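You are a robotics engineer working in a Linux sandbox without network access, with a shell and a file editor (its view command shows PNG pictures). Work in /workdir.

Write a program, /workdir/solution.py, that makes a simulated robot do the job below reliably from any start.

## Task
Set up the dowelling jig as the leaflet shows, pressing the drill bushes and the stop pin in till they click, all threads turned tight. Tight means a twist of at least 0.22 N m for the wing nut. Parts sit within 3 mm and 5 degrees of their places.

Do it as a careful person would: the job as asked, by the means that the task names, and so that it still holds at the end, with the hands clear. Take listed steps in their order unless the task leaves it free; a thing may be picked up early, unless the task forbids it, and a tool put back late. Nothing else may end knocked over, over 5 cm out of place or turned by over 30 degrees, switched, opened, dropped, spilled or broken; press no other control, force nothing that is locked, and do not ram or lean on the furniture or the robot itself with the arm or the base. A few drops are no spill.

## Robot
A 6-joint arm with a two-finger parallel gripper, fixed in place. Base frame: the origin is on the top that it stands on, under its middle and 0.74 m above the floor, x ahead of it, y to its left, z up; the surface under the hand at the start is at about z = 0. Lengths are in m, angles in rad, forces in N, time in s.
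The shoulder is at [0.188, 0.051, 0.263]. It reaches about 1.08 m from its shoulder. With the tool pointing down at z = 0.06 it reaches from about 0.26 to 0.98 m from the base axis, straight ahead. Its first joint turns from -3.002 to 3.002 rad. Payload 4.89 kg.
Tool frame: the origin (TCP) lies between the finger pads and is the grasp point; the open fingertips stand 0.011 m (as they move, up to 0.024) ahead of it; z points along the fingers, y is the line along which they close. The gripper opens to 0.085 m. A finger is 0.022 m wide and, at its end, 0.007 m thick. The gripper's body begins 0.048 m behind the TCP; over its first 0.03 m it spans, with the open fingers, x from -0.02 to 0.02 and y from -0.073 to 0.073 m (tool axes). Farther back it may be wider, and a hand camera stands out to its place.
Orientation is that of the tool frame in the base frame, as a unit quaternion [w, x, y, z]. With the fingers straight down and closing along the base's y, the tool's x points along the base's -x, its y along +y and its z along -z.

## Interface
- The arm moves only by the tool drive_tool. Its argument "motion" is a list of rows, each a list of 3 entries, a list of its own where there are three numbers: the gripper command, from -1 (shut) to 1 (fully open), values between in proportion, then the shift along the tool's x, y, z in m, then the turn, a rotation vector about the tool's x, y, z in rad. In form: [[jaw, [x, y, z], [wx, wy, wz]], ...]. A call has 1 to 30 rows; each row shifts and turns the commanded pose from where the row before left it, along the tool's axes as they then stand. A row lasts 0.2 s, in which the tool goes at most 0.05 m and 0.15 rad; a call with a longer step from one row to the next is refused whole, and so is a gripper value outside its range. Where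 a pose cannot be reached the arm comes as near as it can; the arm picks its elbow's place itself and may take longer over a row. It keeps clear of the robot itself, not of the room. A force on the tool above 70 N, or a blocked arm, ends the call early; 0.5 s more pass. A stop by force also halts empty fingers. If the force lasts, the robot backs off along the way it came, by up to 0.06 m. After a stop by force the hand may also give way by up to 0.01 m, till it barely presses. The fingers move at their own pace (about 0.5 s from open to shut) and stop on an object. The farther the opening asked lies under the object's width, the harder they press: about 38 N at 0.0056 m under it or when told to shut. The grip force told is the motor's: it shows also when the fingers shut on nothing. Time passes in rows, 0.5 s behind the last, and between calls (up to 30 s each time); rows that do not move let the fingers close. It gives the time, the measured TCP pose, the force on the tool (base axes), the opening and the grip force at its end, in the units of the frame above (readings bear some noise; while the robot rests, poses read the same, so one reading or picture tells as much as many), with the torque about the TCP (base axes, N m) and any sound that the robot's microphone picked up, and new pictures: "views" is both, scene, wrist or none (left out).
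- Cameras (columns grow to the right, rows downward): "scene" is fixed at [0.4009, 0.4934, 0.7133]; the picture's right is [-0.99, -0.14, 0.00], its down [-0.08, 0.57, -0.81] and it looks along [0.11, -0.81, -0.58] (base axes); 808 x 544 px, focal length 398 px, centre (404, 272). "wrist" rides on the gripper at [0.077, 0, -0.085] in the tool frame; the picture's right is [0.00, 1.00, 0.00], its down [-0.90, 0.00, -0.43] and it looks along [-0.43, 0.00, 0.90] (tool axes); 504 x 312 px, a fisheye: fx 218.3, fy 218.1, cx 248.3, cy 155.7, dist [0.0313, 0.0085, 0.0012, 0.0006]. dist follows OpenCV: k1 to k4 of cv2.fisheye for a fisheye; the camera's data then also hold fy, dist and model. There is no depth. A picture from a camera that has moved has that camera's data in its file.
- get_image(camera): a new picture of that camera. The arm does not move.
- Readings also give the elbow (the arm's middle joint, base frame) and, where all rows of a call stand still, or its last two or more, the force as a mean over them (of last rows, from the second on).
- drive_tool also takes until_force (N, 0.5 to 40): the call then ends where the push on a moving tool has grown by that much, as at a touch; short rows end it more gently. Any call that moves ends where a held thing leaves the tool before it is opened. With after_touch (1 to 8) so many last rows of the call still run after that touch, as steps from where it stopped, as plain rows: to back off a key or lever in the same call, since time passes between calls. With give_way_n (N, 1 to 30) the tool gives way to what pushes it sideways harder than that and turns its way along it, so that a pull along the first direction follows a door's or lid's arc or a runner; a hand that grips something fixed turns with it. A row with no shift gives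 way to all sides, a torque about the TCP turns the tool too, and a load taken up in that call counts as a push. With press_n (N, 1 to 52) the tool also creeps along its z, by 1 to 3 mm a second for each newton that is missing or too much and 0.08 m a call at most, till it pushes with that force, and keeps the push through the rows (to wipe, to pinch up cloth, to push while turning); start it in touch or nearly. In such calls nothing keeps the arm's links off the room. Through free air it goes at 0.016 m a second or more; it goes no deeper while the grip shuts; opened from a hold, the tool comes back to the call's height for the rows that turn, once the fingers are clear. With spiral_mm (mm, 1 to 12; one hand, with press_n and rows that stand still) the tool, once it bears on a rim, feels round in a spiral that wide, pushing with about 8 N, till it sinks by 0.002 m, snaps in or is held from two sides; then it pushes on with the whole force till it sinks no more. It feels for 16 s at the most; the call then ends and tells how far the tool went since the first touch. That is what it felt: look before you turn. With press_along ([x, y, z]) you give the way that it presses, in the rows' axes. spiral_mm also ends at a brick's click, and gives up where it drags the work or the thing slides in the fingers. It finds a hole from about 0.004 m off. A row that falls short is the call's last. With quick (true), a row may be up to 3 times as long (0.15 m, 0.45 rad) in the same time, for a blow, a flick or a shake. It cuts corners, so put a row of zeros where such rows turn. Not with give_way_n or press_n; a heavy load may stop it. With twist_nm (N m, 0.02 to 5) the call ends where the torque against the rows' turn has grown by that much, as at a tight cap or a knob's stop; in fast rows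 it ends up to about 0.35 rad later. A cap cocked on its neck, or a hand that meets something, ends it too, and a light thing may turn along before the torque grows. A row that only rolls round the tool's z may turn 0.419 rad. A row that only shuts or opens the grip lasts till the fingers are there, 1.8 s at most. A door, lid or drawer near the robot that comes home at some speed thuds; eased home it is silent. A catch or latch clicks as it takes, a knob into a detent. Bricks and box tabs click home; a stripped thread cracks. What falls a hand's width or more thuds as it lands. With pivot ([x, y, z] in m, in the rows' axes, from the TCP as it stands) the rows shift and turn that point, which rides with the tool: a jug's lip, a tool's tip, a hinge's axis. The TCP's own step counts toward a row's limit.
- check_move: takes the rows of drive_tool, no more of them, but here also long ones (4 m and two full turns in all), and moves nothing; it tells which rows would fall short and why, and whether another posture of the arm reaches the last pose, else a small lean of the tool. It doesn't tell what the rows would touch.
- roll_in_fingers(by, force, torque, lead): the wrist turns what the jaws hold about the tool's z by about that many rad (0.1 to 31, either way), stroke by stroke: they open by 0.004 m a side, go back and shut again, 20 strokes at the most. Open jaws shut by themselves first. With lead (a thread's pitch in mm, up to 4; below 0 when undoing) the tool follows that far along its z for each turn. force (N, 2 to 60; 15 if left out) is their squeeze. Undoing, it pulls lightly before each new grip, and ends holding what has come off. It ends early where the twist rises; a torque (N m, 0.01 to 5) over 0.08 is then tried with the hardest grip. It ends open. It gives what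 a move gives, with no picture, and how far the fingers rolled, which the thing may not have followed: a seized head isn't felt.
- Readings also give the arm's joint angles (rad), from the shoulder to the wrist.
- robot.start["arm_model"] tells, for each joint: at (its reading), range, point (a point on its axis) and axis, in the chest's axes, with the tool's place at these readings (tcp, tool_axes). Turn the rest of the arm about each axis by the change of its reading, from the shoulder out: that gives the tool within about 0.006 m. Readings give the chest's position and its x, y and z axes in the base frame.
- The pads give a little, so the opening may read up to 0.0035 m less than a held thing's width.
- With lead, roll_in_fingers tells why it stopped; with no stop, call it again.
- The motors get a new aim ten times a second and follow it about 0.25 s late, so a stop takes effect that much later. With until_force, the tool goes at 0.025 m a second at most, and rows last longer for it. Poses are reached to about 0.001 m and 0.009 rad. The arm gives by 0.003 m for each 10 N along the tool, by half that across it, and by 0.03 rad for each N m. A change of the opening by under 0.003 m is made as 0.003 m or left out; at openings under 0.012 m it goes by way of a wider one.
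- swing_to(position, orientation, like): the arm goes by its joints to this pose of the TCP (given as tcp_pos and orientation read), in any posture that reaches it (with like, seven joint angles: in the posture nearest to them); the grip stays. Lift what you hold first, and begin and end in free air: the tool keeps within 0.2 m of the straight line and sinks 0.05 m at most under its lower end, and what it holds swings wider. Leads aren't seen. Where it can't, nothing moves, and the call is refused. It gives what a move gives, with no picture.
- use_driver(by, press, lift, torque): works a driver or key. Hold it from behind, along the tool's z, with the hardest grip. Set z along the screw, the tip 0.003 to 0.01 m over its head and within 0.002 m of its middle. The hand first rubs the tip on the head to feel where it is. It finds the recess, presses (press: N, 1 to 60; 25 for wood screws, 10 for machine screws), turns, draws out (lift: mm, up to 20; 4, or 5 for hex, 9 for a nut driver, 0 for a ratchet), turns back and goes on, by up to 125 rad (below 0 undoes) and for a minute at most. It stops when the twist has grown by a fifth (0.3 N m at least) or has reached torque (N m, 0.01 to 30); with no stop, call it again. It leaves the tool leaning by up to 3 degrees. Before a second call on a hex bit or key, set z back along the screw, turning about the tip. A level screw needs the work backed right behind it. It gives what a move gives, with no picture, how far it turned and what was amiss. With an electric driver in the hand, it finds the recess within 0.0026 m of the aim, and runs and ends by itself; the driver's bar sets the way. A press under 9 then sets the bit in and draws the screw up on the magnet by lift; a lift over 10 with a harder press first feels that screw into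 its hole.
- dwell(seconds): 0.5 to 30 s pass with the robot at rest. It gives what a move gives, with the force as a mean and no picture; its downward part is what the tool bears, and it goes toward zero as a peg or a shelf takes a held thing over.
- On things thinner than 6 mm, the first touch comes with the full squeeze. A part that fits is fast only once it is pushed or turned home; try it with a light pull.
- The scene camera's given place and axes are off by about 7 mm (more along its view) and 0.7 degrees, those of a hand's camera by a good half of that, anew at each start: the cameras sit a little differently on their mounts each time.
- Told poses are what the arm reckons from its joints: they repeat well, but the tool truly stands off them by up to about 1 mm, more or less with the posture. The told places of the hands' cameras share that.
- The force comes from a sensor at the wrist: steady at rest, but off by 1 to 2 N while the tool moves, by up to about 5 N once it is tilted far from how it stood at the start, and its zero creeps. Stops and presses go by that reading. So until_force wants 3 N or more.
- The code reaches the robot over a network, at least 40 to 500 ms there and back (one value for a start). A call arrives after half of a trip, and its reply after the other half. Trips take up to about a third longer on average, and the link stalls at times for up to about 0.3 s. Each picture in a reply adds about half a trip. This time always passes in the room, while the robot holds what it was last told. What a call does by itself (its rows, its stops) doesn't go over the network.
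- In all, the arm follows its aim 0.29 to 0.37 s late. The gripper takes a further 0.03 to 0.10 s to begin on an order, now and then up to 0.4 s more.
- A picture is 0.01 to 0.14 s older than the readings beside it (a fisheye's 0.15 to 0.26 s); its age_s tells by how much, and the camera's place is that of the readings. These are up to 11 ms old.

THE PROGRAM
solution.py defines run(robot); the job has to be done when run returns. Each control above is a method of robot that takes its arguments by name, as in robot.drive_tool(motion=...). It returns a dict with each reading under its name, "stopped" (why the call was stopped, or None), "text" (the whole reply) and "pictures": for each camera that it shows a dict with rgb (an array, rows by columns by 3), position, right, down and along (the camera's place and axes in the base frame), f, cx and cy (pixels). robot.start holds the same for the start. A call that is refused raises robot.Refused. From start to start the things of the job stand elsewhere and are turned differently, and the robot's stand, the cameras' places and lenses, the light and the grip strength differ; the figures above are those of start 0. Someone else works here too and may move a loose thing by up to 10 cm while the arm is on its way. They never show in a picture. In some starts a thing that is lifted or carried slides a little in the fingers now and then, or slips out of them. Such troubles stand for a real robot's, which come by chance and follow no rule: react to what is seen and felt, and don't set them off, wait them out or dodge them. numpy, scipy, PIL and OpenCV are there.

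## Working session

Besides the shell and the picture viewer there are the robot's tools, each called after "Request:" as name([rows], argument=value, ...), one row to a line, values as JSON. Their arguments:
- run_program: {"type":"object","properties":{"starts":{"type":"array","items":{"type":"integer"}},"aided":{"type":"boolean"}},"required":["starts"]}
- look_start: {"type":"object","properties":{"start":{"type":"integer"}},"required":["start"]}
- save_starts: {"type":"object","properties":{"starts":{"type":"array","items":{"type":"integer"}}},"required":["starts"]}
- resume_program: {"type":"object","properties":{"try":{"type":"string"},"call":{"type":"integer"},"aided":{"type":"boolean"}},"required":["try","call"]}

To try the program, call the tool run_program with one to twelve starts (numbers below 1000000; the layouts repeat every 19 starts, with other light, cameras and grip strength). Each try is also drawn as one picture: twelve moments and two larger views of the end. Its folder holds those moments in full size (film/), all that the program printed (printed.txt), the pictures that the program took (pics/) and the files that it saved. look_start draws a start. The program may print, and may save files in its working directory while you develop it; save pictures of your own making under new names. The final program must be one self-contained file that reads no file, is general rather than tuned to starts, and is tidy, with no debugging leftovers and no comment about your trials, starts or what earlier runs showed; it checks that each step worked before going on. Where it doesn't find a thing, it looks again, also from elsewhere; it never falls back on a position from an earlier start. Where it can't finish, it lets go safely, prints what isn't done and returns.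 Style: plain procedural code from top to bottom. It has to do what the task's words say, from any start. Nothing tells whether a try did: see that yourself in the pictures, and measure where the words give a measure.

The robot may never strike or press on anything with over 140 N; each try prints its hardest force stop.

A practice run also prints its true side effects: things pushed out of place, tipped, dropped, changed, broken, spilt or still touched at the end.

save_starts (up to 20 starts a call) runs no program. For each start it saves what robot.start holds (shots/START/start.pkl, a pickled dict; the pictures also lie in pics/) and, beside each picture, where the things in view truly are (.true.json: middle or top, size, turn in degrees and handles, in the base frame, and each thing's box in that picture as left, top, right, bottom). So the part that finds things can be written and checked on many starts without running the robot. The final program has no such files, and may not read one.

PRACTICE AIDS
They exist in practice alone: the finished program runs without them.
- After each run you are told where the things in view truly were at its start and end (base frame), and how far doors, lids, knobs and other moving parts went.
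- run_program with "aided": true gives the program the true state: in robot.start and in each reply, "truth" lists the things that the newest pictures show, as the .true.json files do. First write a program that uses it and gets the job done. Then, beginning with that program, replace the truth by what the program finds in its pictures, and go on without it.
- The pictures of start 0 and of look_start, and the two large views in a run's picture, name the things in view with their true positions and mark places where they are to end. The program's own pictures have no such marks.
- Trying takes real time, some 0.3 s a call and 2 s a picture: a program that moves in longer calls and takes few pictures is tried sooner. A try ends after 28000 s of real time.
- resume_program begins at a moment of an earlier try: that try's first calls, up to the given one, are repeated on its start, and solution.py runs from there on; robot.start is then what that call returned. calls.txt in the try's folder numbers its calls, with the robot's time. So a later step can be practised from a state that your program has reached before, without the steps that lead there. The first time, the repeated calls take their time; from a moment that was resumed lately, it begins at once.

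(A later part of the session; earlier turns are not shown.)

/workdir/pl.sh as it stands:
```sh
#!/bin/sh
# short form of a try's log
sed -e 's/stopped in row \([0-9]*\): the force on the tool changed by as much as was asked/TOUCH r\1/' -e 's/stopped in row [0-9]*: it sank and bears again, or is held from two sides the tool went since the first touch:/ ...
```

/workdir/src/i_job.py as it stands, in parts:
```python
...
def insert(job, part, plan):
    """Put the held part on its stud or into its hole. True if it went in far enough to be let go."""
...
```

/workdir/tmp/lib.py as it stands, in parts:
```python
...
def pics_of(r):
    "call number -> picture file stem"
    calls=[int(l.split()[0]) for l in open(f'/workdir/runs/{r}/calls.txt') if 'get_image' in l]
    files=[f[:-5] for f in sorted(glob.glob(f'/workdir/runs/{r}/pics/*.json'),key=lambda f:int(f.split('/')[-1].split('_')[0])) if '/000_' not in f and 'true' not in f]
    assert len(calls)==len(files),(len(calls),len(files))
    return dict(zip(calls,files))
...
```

```bash
cd /workdir && cp -r src tmp/src_028 && cat tmp/lib.py tmp/t_r.py tmp/ov.py tmp/t_plan.py; ./pl.sh 028_start1149 170 | sed -n 1,80p
```

```text
import sys,pickle,glob,json,time
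def load(*names):
    src=''.join(open('/workdir/src/'+n).read() for n in names)
    g={}
    exec(compile(src,'sol','exec'),g)
    return g
def runs():
    out={}
    for f in sorted(glob.glob('/workdir/runs/01[012]_start*/data.pkl')):
        out[int(f.split('start')[1].split('/')[0])]=f
    return dict(sorted(out.items()))
def truth_pose(g,t):
    np=g['np']; n=t['name']
    kind=g['RISER'] if 'riser' in n else g['BAR'] if 'bar' in n else g['NUT'] if 'nut' in n else g['PIN'] if 'pin' in n else [k for k in g['BUSH_KINDS'] if k.name.split()[0] in n][0] if 'bush' in n else None
    if kind is None: return None,None
    a=np.radians(t['yaw']); Z=g['Z']
    if t['tilt']<45: R=g['about'](Z,a)
    elif kind is g['NUT']: R=g['about'](Z,a)@g['LYING']
    else: R=g['about'](Z,a-np.pi/2)@g['LYING']
    return kind,g['frame'](np.array(t['centre'])-R@kind.middle,R)
def dataset(g,s):
    np=g['np']; d=pickle.load(open(runs()[s],'rb'))
    job=g['SimpleNamespace'](camera_error=d['err'],camera_told=d['told'],jig=d['jig'],leaflet=d['leaflet'],limits=d['limits'],held=None,parts=[])
    job.block=job.jig@g['frame']((.26,-.0285,0))
    box=g['box']; moved=g['moved']
    job.fixed=[moved(x,job.jig) for x in [g['PLATE'],g['FENCE']]+g['STUDS']+[box(-1.5, 1.5, 0.41, 1, 0, 1.5), box(-1.5, 1.5, 0.28, 1, 0.42, 0.72)]]+[moved(g['BLOCK'],job.block),moved(g['LEAFLET'],job.leaflet)]
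    views=[]
    for p,w in d['pics']:
        v=g['view_of'](p); v.tool=v.told@g['inverse'](d['told']); v.opening=w; v.rgb=np.asarray(p['rgb']); views.append(g['corrected'](job,v))
    truth={k:truth_pose(g,t) for k,t in d['truth'].items()}
    truth={k:v for k,v in truth.items() if v[0] is not None}
    return d,job,views,truth
ALL=['a_model.py','b_arm.py','b_parts.py','c_camera.py','d_jig.py','e_move.py','f_parts.py','g_plan.py','h_track.py','i_job.py']
def pics_of(r):
    "call number -> picture file stem"
    calls=[int(l.split()[0]) for l in open(f'/workdir/runs/{r}/calls.txt') if 'get_image' in l]
    files=[f[:-5] for f in sorted(glob.glob(f'/workdir/runs/{r}/pics/*.json'),key=lambda f:int(f.split('/')[-1].split('_')[0])) if '/000_' not in f and 'true' not in f]
    assert len(calls)==len(files),(len(calls),len(files))
    return dict(zip(calls,files))
def run_job(g,r,call=None):
    d=pickle.load(open(f'/workdir/runs/{r}/job.pkl','rb'))
    job=g['SimpleNamespace'](jig=d['jig'],camera_error=d['err'],camera_told=d['told'],limits=d['limits'],fixed=d['fixed'],held=None)
    job.parts=g['parts_in_order'](job.jig)
    if call:
        for p,st in zip(job.parts,d['states'][max(k for k in d['states'] if k<=call)]): p.__dict__.update(st)
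    return job
def run_view(g,job,r,call,opening=.085):
    P=pics_of(r); f=P[max(c for c in P if c<=call)]
    p=json.load(open(f+'.json')); p['rgb']=g['cv2'].imread(f+'.png')[...,::-1]
    v=g['view_of'](p); v.rgb=p['rgb']; v.tool=v.told@g['inverse'](job.camera_told); v.opening=opening
    return g['corrected'](job,v)
import sys; sys.path.insert(0,'tmp')
from ov import *
np.set_printoptions(precision=2,suppress=True,linewidth=200)
def rests(r,calls,k,P,show=None,which=(0,3,4)):
    job=run_job(g,r,calls[-1]); part=job.parts[k]; kind=part.kind; solids=obstacles(job,part)
    views=[run_view(g,job,r,c) for c in calls]; place=ground(spot(job.jig,np.array(P)/1000),solids); out=[]; ps=[]
    for i,rest_ in enumerate(kind.rests):
        kk=SimpleNamespace(**{**vars(kind),'rests':[rest_]}); s,p=search(kk,place,views,solids,.012); out.append(s); ps.append(p)
    if show is not None:
        for i in (0,3+int(out[4]>out[3])): show+=[crop(job,v,P,.03,300,[moved(x,ps[i]) for x in kind.solids],str(i)) for v in views]
    print(r,calls,np.array(out))
if __name__=='__main__':
  ims=[]
  rests('028_start1151',[224,229],3,(-29,-166,9),ims)
  rests('021_start30',[264,269],3,(4,-171,9),ims)
  rests('028_start1149',[184,189],3,(-40,104,9),ims)
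  rests('028_start1151',[190,195],3,(22,108,9))
  rests('028_start1149',[208,213],3,(-29,115,9))
  rests('028_start1149',[231,236],3,(-16,105,9))
  rests('028_start1149',[285,290],3,(-40,103,9))
  sheet(ims,4)
import sys,os; sys.path.insert(0,'/workdir/tmp')
from lib import *
g=load(*ALL); globals().update(g)
def crop(job,v,P,half=.05,size=420,solids=(),label=''):
    W=spot(job.jig,np.array(P)/1000); c=project(v,W); r=half*v.focal[0]/np.linalg.norm(W-v.pose[:3,3]); k=size/2/r
    M=np.float32([[k,0,size/2-c[0]*k],[0,k,size/2-c[1]*k]])
    o=np.uint8(np.clip(cv2.warpAffine(v.rgb[...,::-1].copy(),M,(size,size),flags=cv2.INTER_CUBIC)*1.3,0,255))
    for s in solids:
        for q in project(v,edges_of([s],.004)[:,:3]): cv2.circle(o,np.int32((q-c)*k+size/2).tolist(),1,(0,255,0),-1)
    cv2.putText(o,label,(5,20),0,.6,(0,255,0),1); return o
def sheet(ims,n=3):
    while len(ims)%n: ims.append(0*ims[0])
    cv2.imwrite('/workdir/tmp/a.png',np.vstack([np.hstack(ims[i:i+n]) for i in range(0,len(ims),n)]))
if __name__=='__main__':
    r=sys.argv[1]; job=run_job(g,r); ims=[]
    for a in sys.argv[2:]:
        ns,P=a.split('@'); P=[float(x) for x in P.split(',')]
        ims+=[crop(job,run_view(g,job,r,int(n)),P[:3],P[3]/1000 if len(P)>3 else .05,solids=[moved(s,job.jig) for s in (PLATE,FENCE)],label=n) for n in ns.split(',')]
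    sheet(ims)
import os; os.environ['OMP_NUM_THREADS']='1'; os.environ['OPENBLAS_NUM_THREADS']='1'
import sys; sys.path.insert(0,'tmp')
from lib import *
g=load(*ALL); globals().update(g)
np.set_printoptions(precision=2,suppress=True,linewidth=200); cv2.setNumThreads(1)
mode=sys.argv[1]
def desc(job,part):
    p=plan_grasp(job,part)
    if p is None: return part.kind.name[:3]+' NONE'
    T=part.pose@p.spin@p.grip; hi=[i for i,h in enumerate(part.kind.holds) if h is p.hold][0]
    x=''
    if not p.direct:
        b=bench_places(job,part); tl,c=goal_costs(job,part,b,p.grip[None],p.hold.width,GRASP_LEVELS[0]); i=c[:,0].argmin()
        x=' STAGE(%d->%d)'%(round(np.degrees(np.arccos(-tl[i,0,2,2].clip(-1,1)))),round(np.degrees(np.arccos(b.poses[i,2,2].clip(-1,1)))))
    return '%s%s%s %d/%d s%d a%.1f%s'%(part.kind.name[:3],x,' h%d'%hi if hi else '',round(np.degrees(np.arccos(-T[2,2].clip(-1,1)))),round(np.degrees(np.arccos(-p.grip[2,2].clip(-1,1)))),1000*short_of_seat(part.kind,p.grip,p.hold.width),1000*lowest_tip(T,p.hold.width),'' if p.opening-p.hold.width>.011 else ' TIGHT%d'%round(500*(p.opening-p.hold.width)))
for s in [int(x) for x in sys.argv[2:]] or runs():
    d,job,views,truth=dataset(g,s); t=time.time(); job.fixed+=[PLINTH]
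    job.parts=parts_in_order(job.jig); left=list(truth.values())
    for part in job.parts:
        i=[i for i,(k,p) in enumerate(left) if k is part.kind][0]; part.pose=left.pop(i)[1]
    out=[]
    for part in job.parts:
        if mode=='all': out.append(desc(job,part))
        elif part.kind.name.split()[-1].startswith(mode) or part.kind.name.startswith(mode):
            c=spot(part.pose,part.kind.middle)*(1,1,0); yw=yaw_of(part.pose)
            for r in part.kind.rests:
                part.pose=frame(c,about(Z,yw))@r; out.append(desc(job,part))
            out.append('\n  ')
        part.pose=part.seat
    print(s,'|'.join(out),round(time.time()-t),flush=True)
  39    47s  find_jig  True  
  39    47s  block [258.99 -29.06] leaflet err [ 1.13 28.08] yaw -0.8
  79    87s   candidates guide bar 1  
  79    87s   candidates red bush 1  
  79    87s   candidates yellow bush 1  
  79    87s   candidates blue bush 3  
  79    87s   candidates wing nut 1  
  79    87s   candidates wing nut 2  
  79    87s   candidates stop pin 3  
  79    87s   candidates riser 4  
  79    87s   candidates riser 2  
  79    87s  map_parts  None  
  79    87s  > fit riser
  89   129s    inspect riser 0.51 n2 J[-339.8 -169.3   12. ] tilt 0 | err [ 0.1 -1.2  0. ] tt 0
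  89   129s   plan_grasp riser direct True hold 0 tilt 0/0 open 12  
 101   151s   pick riser True J[-339.7 -169.2   71.6] tilt 0 | err [ 0.  -1.3 -0.4] tt 0 sc 0.52
 106   154s    carried True J[-110.    23.8  105.9] tilt 0 | err [ 0.2 -1.  -0.1] tt 1
 108   161s   insert riser True J[-110.4   24.4   30.1] tilt 0 | err [-0.3 -1.6  0.1] tt 0 
 113   166s   measure_on_seat riser True J[-109.8   24.4   28. ] tilt 0 | err [-1.  -1.6 -2. ] tt 0 sc 0.52
 113   166s  fit riser True J[-109.8   24.4   28. ] tilt 0 | err [-1.  -1.6 -2. ] tt 0 
 113   166s  > fit riser
 123   177s    inspect riser 0.49 n2 J[-186.1  109.6   12. ] tilt 0 | err [-0.1 -0.2  0. ] tt 0
 123   177s   plan_grasp riser direct True hold 0 tilt 0/0 open 12  
 134   192s   pick riser True J[-186.   109.6   72.1] tilt 0 | err [-0.3 -0.3  0.1] tt 0 sc 0.51
 139   196s    carried True J[110.   24.1 106. ] tilt 0 | err [ 0.2 -0.1 -0. ] tt 0
 141   197s    . {uf: 5} z 46.2 F [0.6, 0.1, 0.1] Tz 0.0 w 28.1 q 2.17 TOUCH r24
 141   203s   insert riser True J[109.9  23.6  29.8] tilt 0 | err [ 0.3 -0.6 -0.2] tt 0 
 146   208s   measure_on_seat riser True J[111.1  23.7  27.3] tilt 0 | err [-0.9 -0.7 -2.7] tt 0 sc 0.56
 146   208s  fit riser True J[111.1  23.7  27.3] tilt 0 | err [-0.9 -0.7 -2.7] tt 0 
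 146   208s  > fit guide bar
 156   221s    inspect guide bar 0.46 n2 J[  60.2 -211.4   11. ] tilt 0 | err [0.3 0.2 0. ] tt 0 dyaw -0.7
 156   221s   plan_grasp guide bar direct True hold 1 tilt 0/0 open 12  
 167   240s   pick guide bar True J[  59.6 -211.5   71.1] tilt 0 | err [ 0.9 -0.7  0.1] tt 0 dyaw -0.9 sc 0.49
 172   243s    carried True J[ -0.1  23.6 104.9] tilt 0 | err [ 0.3 -0.2 -0.1] tt 0 dyaw -0.2
 174   250s   insert guide bar True J[ 0.1 23.8 53. ] tilt 0 | err [ 1.1 -0.4 -0. ] tt 0 dyaw -0.2 
 179   255s   measure_on_seat guide bar True J[ 1.  24.1 53.8] tilt 0 | err [ 0.3 -0.6  0.8] tt 0 dyaw -0.2 sc 0.49
 179   255s  fit guide bar True J[ 1.  24.1 53.8] tilt 0 | err [ 0.3 -0.6  0.8] tt 0 dyaw -0.2 
 179   255s  > fit wing nut
 189   266s    inspect wing nut 0.61 n2 J[-40.5 104.4   9. ] tilt 90 | err [ 0.3 -0.2  0. ] tt 90 dyaw 0.4
 189   266s   plan_grasp wing nut direct False hold 4 tilt 0/90 open 12  
 203   291s   pick wing nut False J[-40.8 104.5   9. ] tilt 90 | err [11.6  9.7  0. ] tt 90 dyaw 83.1 sc 0.58
 213   304s    inspect wing nut 0.51 n2 J[-29.  114.8   9. ] tilt 90 | err [-0.3 -0.5  0. ] tt 90 dyaw -1.3
 213   304s   plan_grasp wing nut direct False hold 4 tilt 0/90 open 12  
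 226   327s   pick wing nut False J[-29.3 114.9   9. ] tilt 90 | err [ 13.  -10.7   0. ] tt 90 dyaw 82.5 sc 0.48
 228   327s     . {} z 108.6 F [0.1, -1.5, -1.3] Tz 0.05 w 85.1 q -2.31 
 236   339s    inspect wing nut 0.54 n2 J[-15.8 105.1   9. ] tilt 90 | err [-0.5 -0.7  0. ] tt 90 dyaw -3.2
 236   339s   plan_grasp wing nut direct False hold 0 tilt 15/75 open 8  
 245   351s    . {uf: 5} z 23.3 F [0.1, -0.6, 0.3] Tz 0.04 w 50.4 q -1.76 TOUCH r19
 250   363s   pick wing nut False J[-15.7 105.4   9. ] tilt 90 | err [-23.6  -3.1   0. ] tt 90 dyaw -5.6 sc 0.47
 265   381s    inspect wing nut 0.28 n3 J[-28.4 104.3  10.2] tilt 84 | err [-10.8  -2.    1.2] tt 90 dyaw 73.3
 280   394s    candidates wing nut 1  
 290   408s    inspect wing nut 0.49 n2 J[-39.7 102.9   9. ] tilt 90 | err [ 0.5 -0.7  0. ] tt 90 dyaw -5.2
 290   408s   plan_grasp wing nut direct False hold 0 tilt 15/75 open 5  
 303   431s   pick wing nut False J[-39.7 103.1   9. ] tilt 90 | err [-35.6  -0.9   0. ] tt 90 dyaw -12.2 sc 0.47
 313   443s    inspect wing nut 0.00 n0 no pose
 328   457s    candidates wing nut 1  
 343   480s    inspect wing nut 0.41 n3 J[-75.  102.8   9. ] tilt 90 | err [-0.2 -0.8  0. ] tt 90 dyaw -5.9
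 343   480s   plan_grasp wing nut direct False hold 9 tilt 15/76 open 12  
 352   489s    . {uf: 5} z 22.6 F [0.7, -0.6, -0.2] Tz 0.05 w 54.5 q -2.16 TOUCH r20
 357   502s   pick wing nut False J[-75.2 102.8   9. ] tilt 90 | err [12.9 -1.8  0. ] tt 90 dyaw 11.6 sc 0.42
 372   520s    inspect wing nut 0.47 n3 J[-62.6 101.3   9. ] tilt 90 | err [ 0.4 -0.3 -0. ] tt 90 dyaw 1.0
 372   520s   plan_grasp wing nut None  
 377   531s    . {uf: 4} z 41.5 F [-0.1, -0.2, 0.0] Tz 0.01 w 0.0 q -0.64 TOUCH r24
 378   536s    . {pn: 4} z 27.9 F [0.0, 0.1, -1.0] Tz -0.02 w 0.0 q -0.68 
 380   543s   drag_free wing nut None J[-62.8 136.3   9. ] tilt 90 | err [  2.4 -30.3   1. ] tt 122 dyaw 1.0 
 390   559s    inspect wing nut 0.00 n0 no pose
 405   572s    candidates wing nut 4  
 420   604s    inspect wing nut 0.45 n3 J[-60.  106.8   7.5] tilt 123 | err [-0.3 -0.7 -0.5] tt 122 dyaw -0.0
 420   604s   plan_grasp wing nut None  
 425   614s    . {uf: 4} z 45.0 F [0.5, -0.1, 0.0] Tz 0.0 w 0.0 q -0.39 TOUCH r23
 426   619s    . {pn: 4} z 24.4 F [0.0, 0.6, 0.5] Tz 0.0 w 0.0 q -0.43 
 428   626s   drag_free wing nut None J[-60.2 141.8   7.5] tilt 123 | err [ -0.3 -35.7  -0.5] tt 122 dyaw -0.0 
 438   641s    inspect wing nut 0.00 n0 no pose
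 453   655s    candidates wing nut 2  
 468   690s    inspect wing nut 0.45 n3 J[-60.  106.5   7.5] tilt 123 | err [-0.3 -0.5 -0.5] tt 122 dyaw -0.0
 468   690s   plan_grasp wing nut None  
 473   701s    . {uf: 4} z 45.0 F [0.5, 0.2, -0.4] Tz -0.01 w 0.0 q -0.38 TOUCH r24
 474   706s    . {pn: 4} z 25.0 F [0.4, 0.7, -0.6] Tz 0.01 w 0.0 q -0.43 
 476   712s   drag_free wing nut None J[-60.2 141.5   7.5] tilt 123 | err [ -0.3 -35.5  -0.5] tt 122 dyaw -0.0 
 486   728s    inspect wing nut 0.00 n0 no pose
```

```bash
cd /workdir && python3 tmp/ov.py 028_start1149 184,189,195@-40,104,9,70 208,213@-29,115,9,70 231@-16,105,9,70 && sed -n 189,204p runs/028_start1149/calls.txt | cut -c1-200; ls runs/028_start1149; python3 tmp/t_plan.py nut 9 3 5 11 13
```

```text
189 266.5 s get_image
190 268.8 s check_move
191 275.5 s drive_tool
192 276.6 s drive_tool
193 277.6 s swing_to
194 278.5 s drive_tool
195 278.6 s get_image
196 280.0 s drive_tool
197 280.1 s check_move
198 281.0 s drive_tool
199 285.2 s drive_tool
200 286.9 s drive_tool
201 288.2 s drive_tool
202 289.7 s drive_tool
203 291.3 s drive_tool
204 291.4 s check_move
calls.txt
film
film.png
job.pkl
log.txt
pics
printed.txt
solution.py
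9 win 38/53 s7 a1.1|win 0/0 s7 a7.3|win STAGE(60->30) 33/90 s7 a0.2|win STAGE(62->30) h2 0/90 s7 a1.0|win STAGE(62->30) h1 0/90 s7 a1.0|win STAGE(4->123) 53/127 s7 a1.1|
  |win STAGE(0->90) h4 0/90 s16 a4.0|win NONE|win NONE|win STAGE(15->90) h5 9/84 s14 a2.8|win STAGE(15->90) h4 15/101 s16 a1.2|win NONE|
   13
3 win 38/53 s7 a1.1|win 23/23 s7 a3.5|win STAGE(60->30) 33/90 s7 a0.2|win STAGE(15->90) h5 36/84 s21 a1.2|win STAGE(60->90) h6 39/90 s11 a2.0|win NONE|
  |win STAGE(60->23) 8/83 s7 a3.0|win 0/0 s7 a4.3|win STAGE(23->90) 11/112 s7 a0.2|win STAGE(62->30) h2 0/90 s7 a1.0|win STAGE(62->30) h1 0/90 s7 a1.0|win NONE|
   11
5 win 30/60 s7 a1.0|win 0/0 s7 a8.3|win STAGE(30->90) 3/120 s7 a0.6|win STAGE(15->90) h8 15/101 s14 a1.2|win STAGE(15->90) h5 9/84 s15 a2.6|win STAGE(42->123) 15/165 s7 a0.4 TIGHT4|
  |win 38/53 s7 a1.1|win 0/0 s7 a3.3|win STAGE(45->38) 41/83 s8 a0.3|win STAGE(15->90) h6 6/90 s11 a2.5|win STAGE(15->90) h6 6/90 s11 a2.5|win NONE|
   9
11 win STAGE(0->90) h6 0/90 s11 a4.0|win h10 0/0 s7 a2.5|win NONE|win STAGE(15->90) h6 6/90 s11 a3.2|win STAGE(15->90) h6 6/90 s11 a2.8|win NONE|
  |win 38/53 s7 a1.1|win 15/15 s7 a3.2|win STAGE(60->30) 33/90 s7 a0.2|win STAGE(30->90) h5 13/79 s18 a0.8|win NONE|win NONE|
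   8
13 win 30/60 s7 a1.4|win 0/0 s7 a7.3|win STAGE(60->30) 33/90 s7 a0.2|win STAGE(62->30) h2 0/90 s7 a1.0|win STAGE(62->30) h1 0/90 s7 a1.0|win STAGE(4->123) 53/127 s7 a1.1|
  |win 30/60 s7 a1.4|win 0/0 s7 a5.3|win STAGE(60->38) 26/97 s7 a0.4|win STAGE(62->30) h2 0/90 s7 a1.0|win STAGE(62->30) h1 0/90 s7 a1.0|win NONE|
   12
```

View /workdir/tmp/a.png

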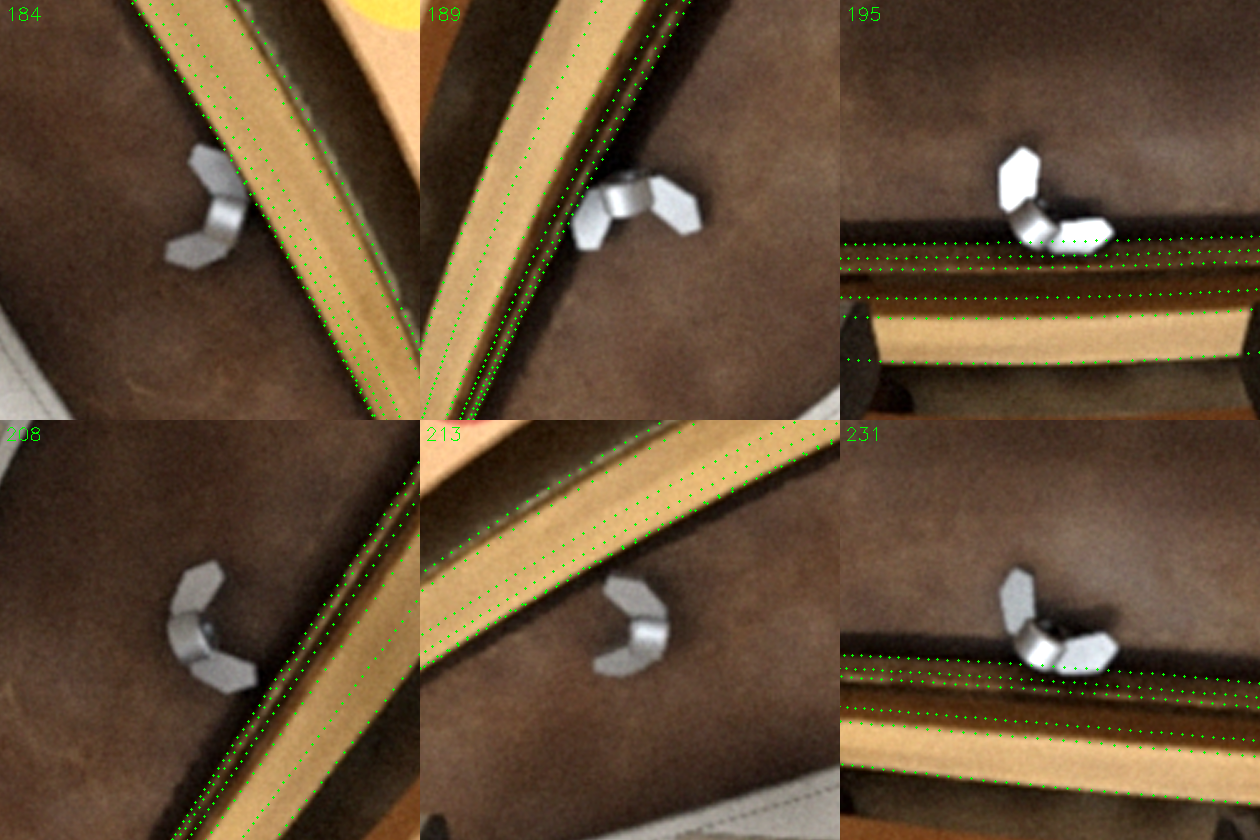

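```bash
cd /workdir && cat tmp/stats.py; for r in 021 022 023 024 025 026 027 028; do for d in runs/${r}_*; do f=$d/log.txt; [ -f $f ] || f=$d/printed.txt; grep -E "plan_grasp|  pick " $f | grep -A1 -E "plan_grasp.*hold [1-9]" | grep -v "^--" | grep -v "guide bar" | awk -v d=$(basename $d) '{printf "%s ", substr($0,12,62); if ($0 ~ /pick/) print d}' ; done; done | tr -s ' ' | cut -c1-150
```

```text
import re,glob,collections,sys
S=collections.defaultdict(lambda:[0,0,0]); 
for d in sorted(sum([glob.glob('runs/%s_*'%a) for a in sys.argv[1:]],[])):
    try: L=open(d+'/log.txt').read().splitlines()
    except: L=open(d+'/printed.txt').read().splitlines()
    key=None
    for i,l in enumerate(L):
        m=re.search(r'plan_grasp (.*) direct (\w+) hold (\d+) tilt (\d+)/(\d+) open (\d+)',l)
        if m: key=(m[1].split()[-1],int(m[3]),m[2]); info=m[0][11:]
        if re.search(r' pick .* True',l): S[key][0]+=1
        if re.search(r' pick .* False',l): S[key][1]+=1; print(d[5:],l.split()[0],'PICK FAIL',info)
        if 'carried False' in l and 'held False' in l: S[key][2]+=1; print(d[5:],l.split()[0],'DROP',info,L[i-2][-40:] if 'left' in L[i-2] else '')
        if re.search(r' insert .* False',l) and 'carried False' not in L[i-1]: print(d[5:],l.split()[0],'INSERT FAIL',info,l[l.index('J['):])
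        if re.search(r'(press_on|run_down|bears_on_bar|tighten|measure_on_seat) .* False|straighten|drag_free',l): print(d[5:],l[:110])
for k in sorted(S): print(k,S[k])
 plan_grasp yellow bush direct False hold 6 tilt 0/90 open 1 pick yellow bush True J[113.6 108.8 73.3] tilt 90 | err [- 021_start24
 plan_grasp stop pin direct False hold 4 tilt 15/90 open 12 pick stop pin True J[186.9 42.5 68.3] tilt 90 | err [-0.4 021_start24
 plan_grasp wing nut direct False hold 2 tilt 0/90 open 12 pick wing nut True J[-222.3 -194.1 69.4] tilt 90 | err [ 021_start25
 plan_grasp yellow bush direct False hold 4 tilt 0/90 open 1 pick yellow bush True J[ 19.2 -79.9 73.3] tilt 90 | err [- 021_start25
 plan_grasp red bush direct False hold 3 tilt 0/90 open 12 pick red bush True J[179. -42.4 71.8] tilt 90 | err [ 0.5 021_start27
 plan_grasp wing nut direct False hold 9 tilt 15/76 open 12 pick wing nut False J[-40.5 104.8 68.6] tilt 90 | err [-13 021_start28
 plan_grasp wing nut direct True hold 2 tilt 8/8 open 12 pick wing nut False J[-54.2 106.3 11. ] tilt 0 | err [0.7 021_start28
 plan_grasp wing nut direct True hold 2 tilt 8/8 open 12 pick wing nut False J[-54.2 105.9 11. ] tilt 0 | err [0.7 021_start28
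 plan_grasp wing nut direct True hold 2 tilt 30/30 open 12 pick wing nut False J[-54.1 106.1 11. ] tilt 0 | err [0.6 021_start28
 plan_grasp wing nut direct False hold 2 tilt 15/15 open 5 pick wing nut False J[-53.9 106.2 11. ] tilt 0 | err [-0.6 021_start28
 plan_grasp wing nut direct False hold 1 tilt 0/0 open 5 pick wing nut False J[-54.9 107.9 11. ] tilt 0 | err [0.4 021_start28
 plan_grasp wing nut direct False hold 1 tilt 0/0 open 5 pick wing nut False J[-54.8 108.3 11. ] tilt 0 | err [0.3 021_start28
 plan_grasp wing nut direct False hold 1 tilt 0/0 open 5 pick wing nut False J[-55.1 108.4 11. ] tilt 0 | err [0.6 021_start28
 plan_grasp wing nut direct False hold 6 tilt 30/90 open 12 pick wing nut False J[-333.3 177.3 9. ] tilt 90 | err [ 021_start29
 plan_grasp wing nut direct False hold 6 tilt 30/90 open 12 pick wing nut False J[-333.2 177.2 9. ] tilt 90 | err [ 021_start29
 plan_grasp wing nut direct False hold 6 tilt 36/90 open 12 pick wing nut True J[-333.9 177.4 66.3] tilt 90 | err [- 021_start29
 plan_grasp wing nut direct False hold 2 tilt 0/90 open 12 pick wing nut True J[ 55.4 -172.7 68.4] tilt 90 | err [ 021_start29
 plan_grasp wing nut direct False hold 6 tilt 0/90 open 12 pick wing nut True J[ 22.5 108.2 69. ] tilt 90 | err [3.7 021_start30
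 plan_grasp yellow bush direct False hold 5 tilt 0/90 open 1 pick yellow bush True J[-21.1 110.4 73. ] tilt 90 | err [ 021_start32
 plan_grasp wing nut direct False hold 3 tilt 30/62 open 12 pick wing nut True J[-340.1 63.4 68.6] tilt 90 | err [- 021_start33
 plan_grasp wing nut direct True hold 10 tilt 0/0 open 12 pick wing nut True J[-54.8 108.4 71.3] tilt 0 | err [0.3 0 023_start28
 plan_grasp red bush direct False hold 4 tilt 45/90 open 12 pick red bush False J[397.7 -58.9 71.8] tilt 90 | err [-6. 023_start28
 plan_grasp stop pin direct False hold 2 tilt 0/90 open 12 pick stop pin False J[ 76.4 104.9 9. ] tilt 90 | err [ 2. 028_start1140
 plan_grasp red bush direct False hold 4 tilt 30/90 open 12 pick red bush True J[379. -65.7 71.7] tilt 90 | err [-0.3 028_start1142
 plan_grasp stop pin direct False hold 5 tilt 6/84 open 12 pick stop pin True J[-42.1 120. 65.6] tilt 90 | err [-0.5 028_start1143
 plan_grasp wing nut direct False hold 4 tilt 0/90 open 12 pick wing nut False J[-40.8 104.5 9. ] tilt 90 | err [11. 028_start1149
 plan_grasp wing nut direct False hold 4 tilt 0/90 open 12 pick wing nut False J[-29.3 114.9 9. ] tilt 90 | err [ 13 028_start1149
 plan_grasp wing nut direct False hold 9 tilt 15/76 open 12 pick wing nut False J[-75.2 102.8 9. ] tilt 90 | err [12. 028_start1149
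 plan_grasp wing nut direct False hold 6 tilt 0/90 open 12 pick wing nut True J[ 22.6 107.9 68.9] tilt 90 | err [ 2.6 028_start1151
 plan_grasp yellow bush direct False hold 4 tilt 0/90 open 8 pick yellow bush True J[173.6 -34.3 73. ] tilt 90 | err [- 028_start1155
 plan_grasp red bush direct False hold 4 tilt 45/90 open 12 pick red bush True J[354. 98.5 71.6] tilt 90 | err [-0.9 028_start1157
 plan_grasp wing nut direct False hold 9 tilt 0/90 open 12 pick wing nut True J[-111.6 103.7 69. ] tilt 90 | err [ 028_start1158
 plan_grasp wing nut direct False hold 2 tilt 0/90 open 12 pick wing nut True J[ -92.5 -200. 69.2] tilt 90 | err [- 028_start1158grep: runs/022_*/printed.txt: No such file or directory
```

```bash
cd /workdir && ./pl.sh 028_start1156 170 | awk '$1>585 && $1<760' | cut -c1-170; python3 - <<'E'
import sys; sys.path.insert(0,'tmp')
from lib import *
print([c for c in pics_of('028_start1156') if 590<c<760])
E
```

```text
 596  1102s    inspect yellow bush 0.56 n2 J[217.3 174.   13. ] tilt 90 | err [-0.5  0.6  0. ] tt 90
 596  1102s   plan_grasp yellow bush direct True hold 0 tilt 30/60 open 12  
 607  1119s   pick yellow bush True J[216.9 173.9  72.6] tilt 90 | err [-0.1  0.7 -0.4] tt 90 sc 0.58
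 609  1119s    . {} z 124.2 F [0.9, -0.7, 0.0] Tz 0.01 w 0.0 q 1.02 stopped in row 19: the held thing left the tool
 609  1125s    travel failed [ 587.55 -140.1   115.11] [-0.34  0.85  2.34  4.19  1.95  0.23]
 609  1125s    carried False held False
 609  1125s   insert yellow bush False J[ 78.9  48.3 100.5] tilt 61 | err [ 2.7  6.4 52.5] tt 90 
 627  1155s    inspect yellow bush 0.00 n0 no pose
 642  1172s    candidates yellow bush 1  
 657  1199s    inspect yellow bush 0.29 n3 J[-7.2 25.7 50. ] tilt 23 | err [88.8 29.1  2. ] tt 90
 693  1241s    CHK would fall short: row 4, 5, 6, 7, 8, 9, 10, 11, 12, 13, 14, 15, 16, 17 (row 4: the arm would meet the robot's 
 701  1255s    candidates yellow bush 1  
 716  1284s    inspect yellow bush 0.00 n0 no pose
[596, 601, 617, 622, 627, 632, 637, 642, 647, 652, 657, 662, 667, 672, 677, 682, 687, 692, 701, 706, 711, 716, 722, 727, 732, 737, 742, 747, 752, 757]
```

```bash
cd /workdir && python3 tmp/ov.py 028_start1156 617,622,627,632,637,642@76,55,48,60; python3 - <<'E'
import json,glob,sys
sys.path.insert(0,'tmp')
from lib import *
P=pics_of('028_start1156')
import os
print(os.listdir(os.path.dirname(P[627]))[:6])
E
```

```text
['001_scene.png', '421_wrist.json', '768_wrist.json', '257_wrist.png', '870_wrist.png', '947_wrist.png']
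```

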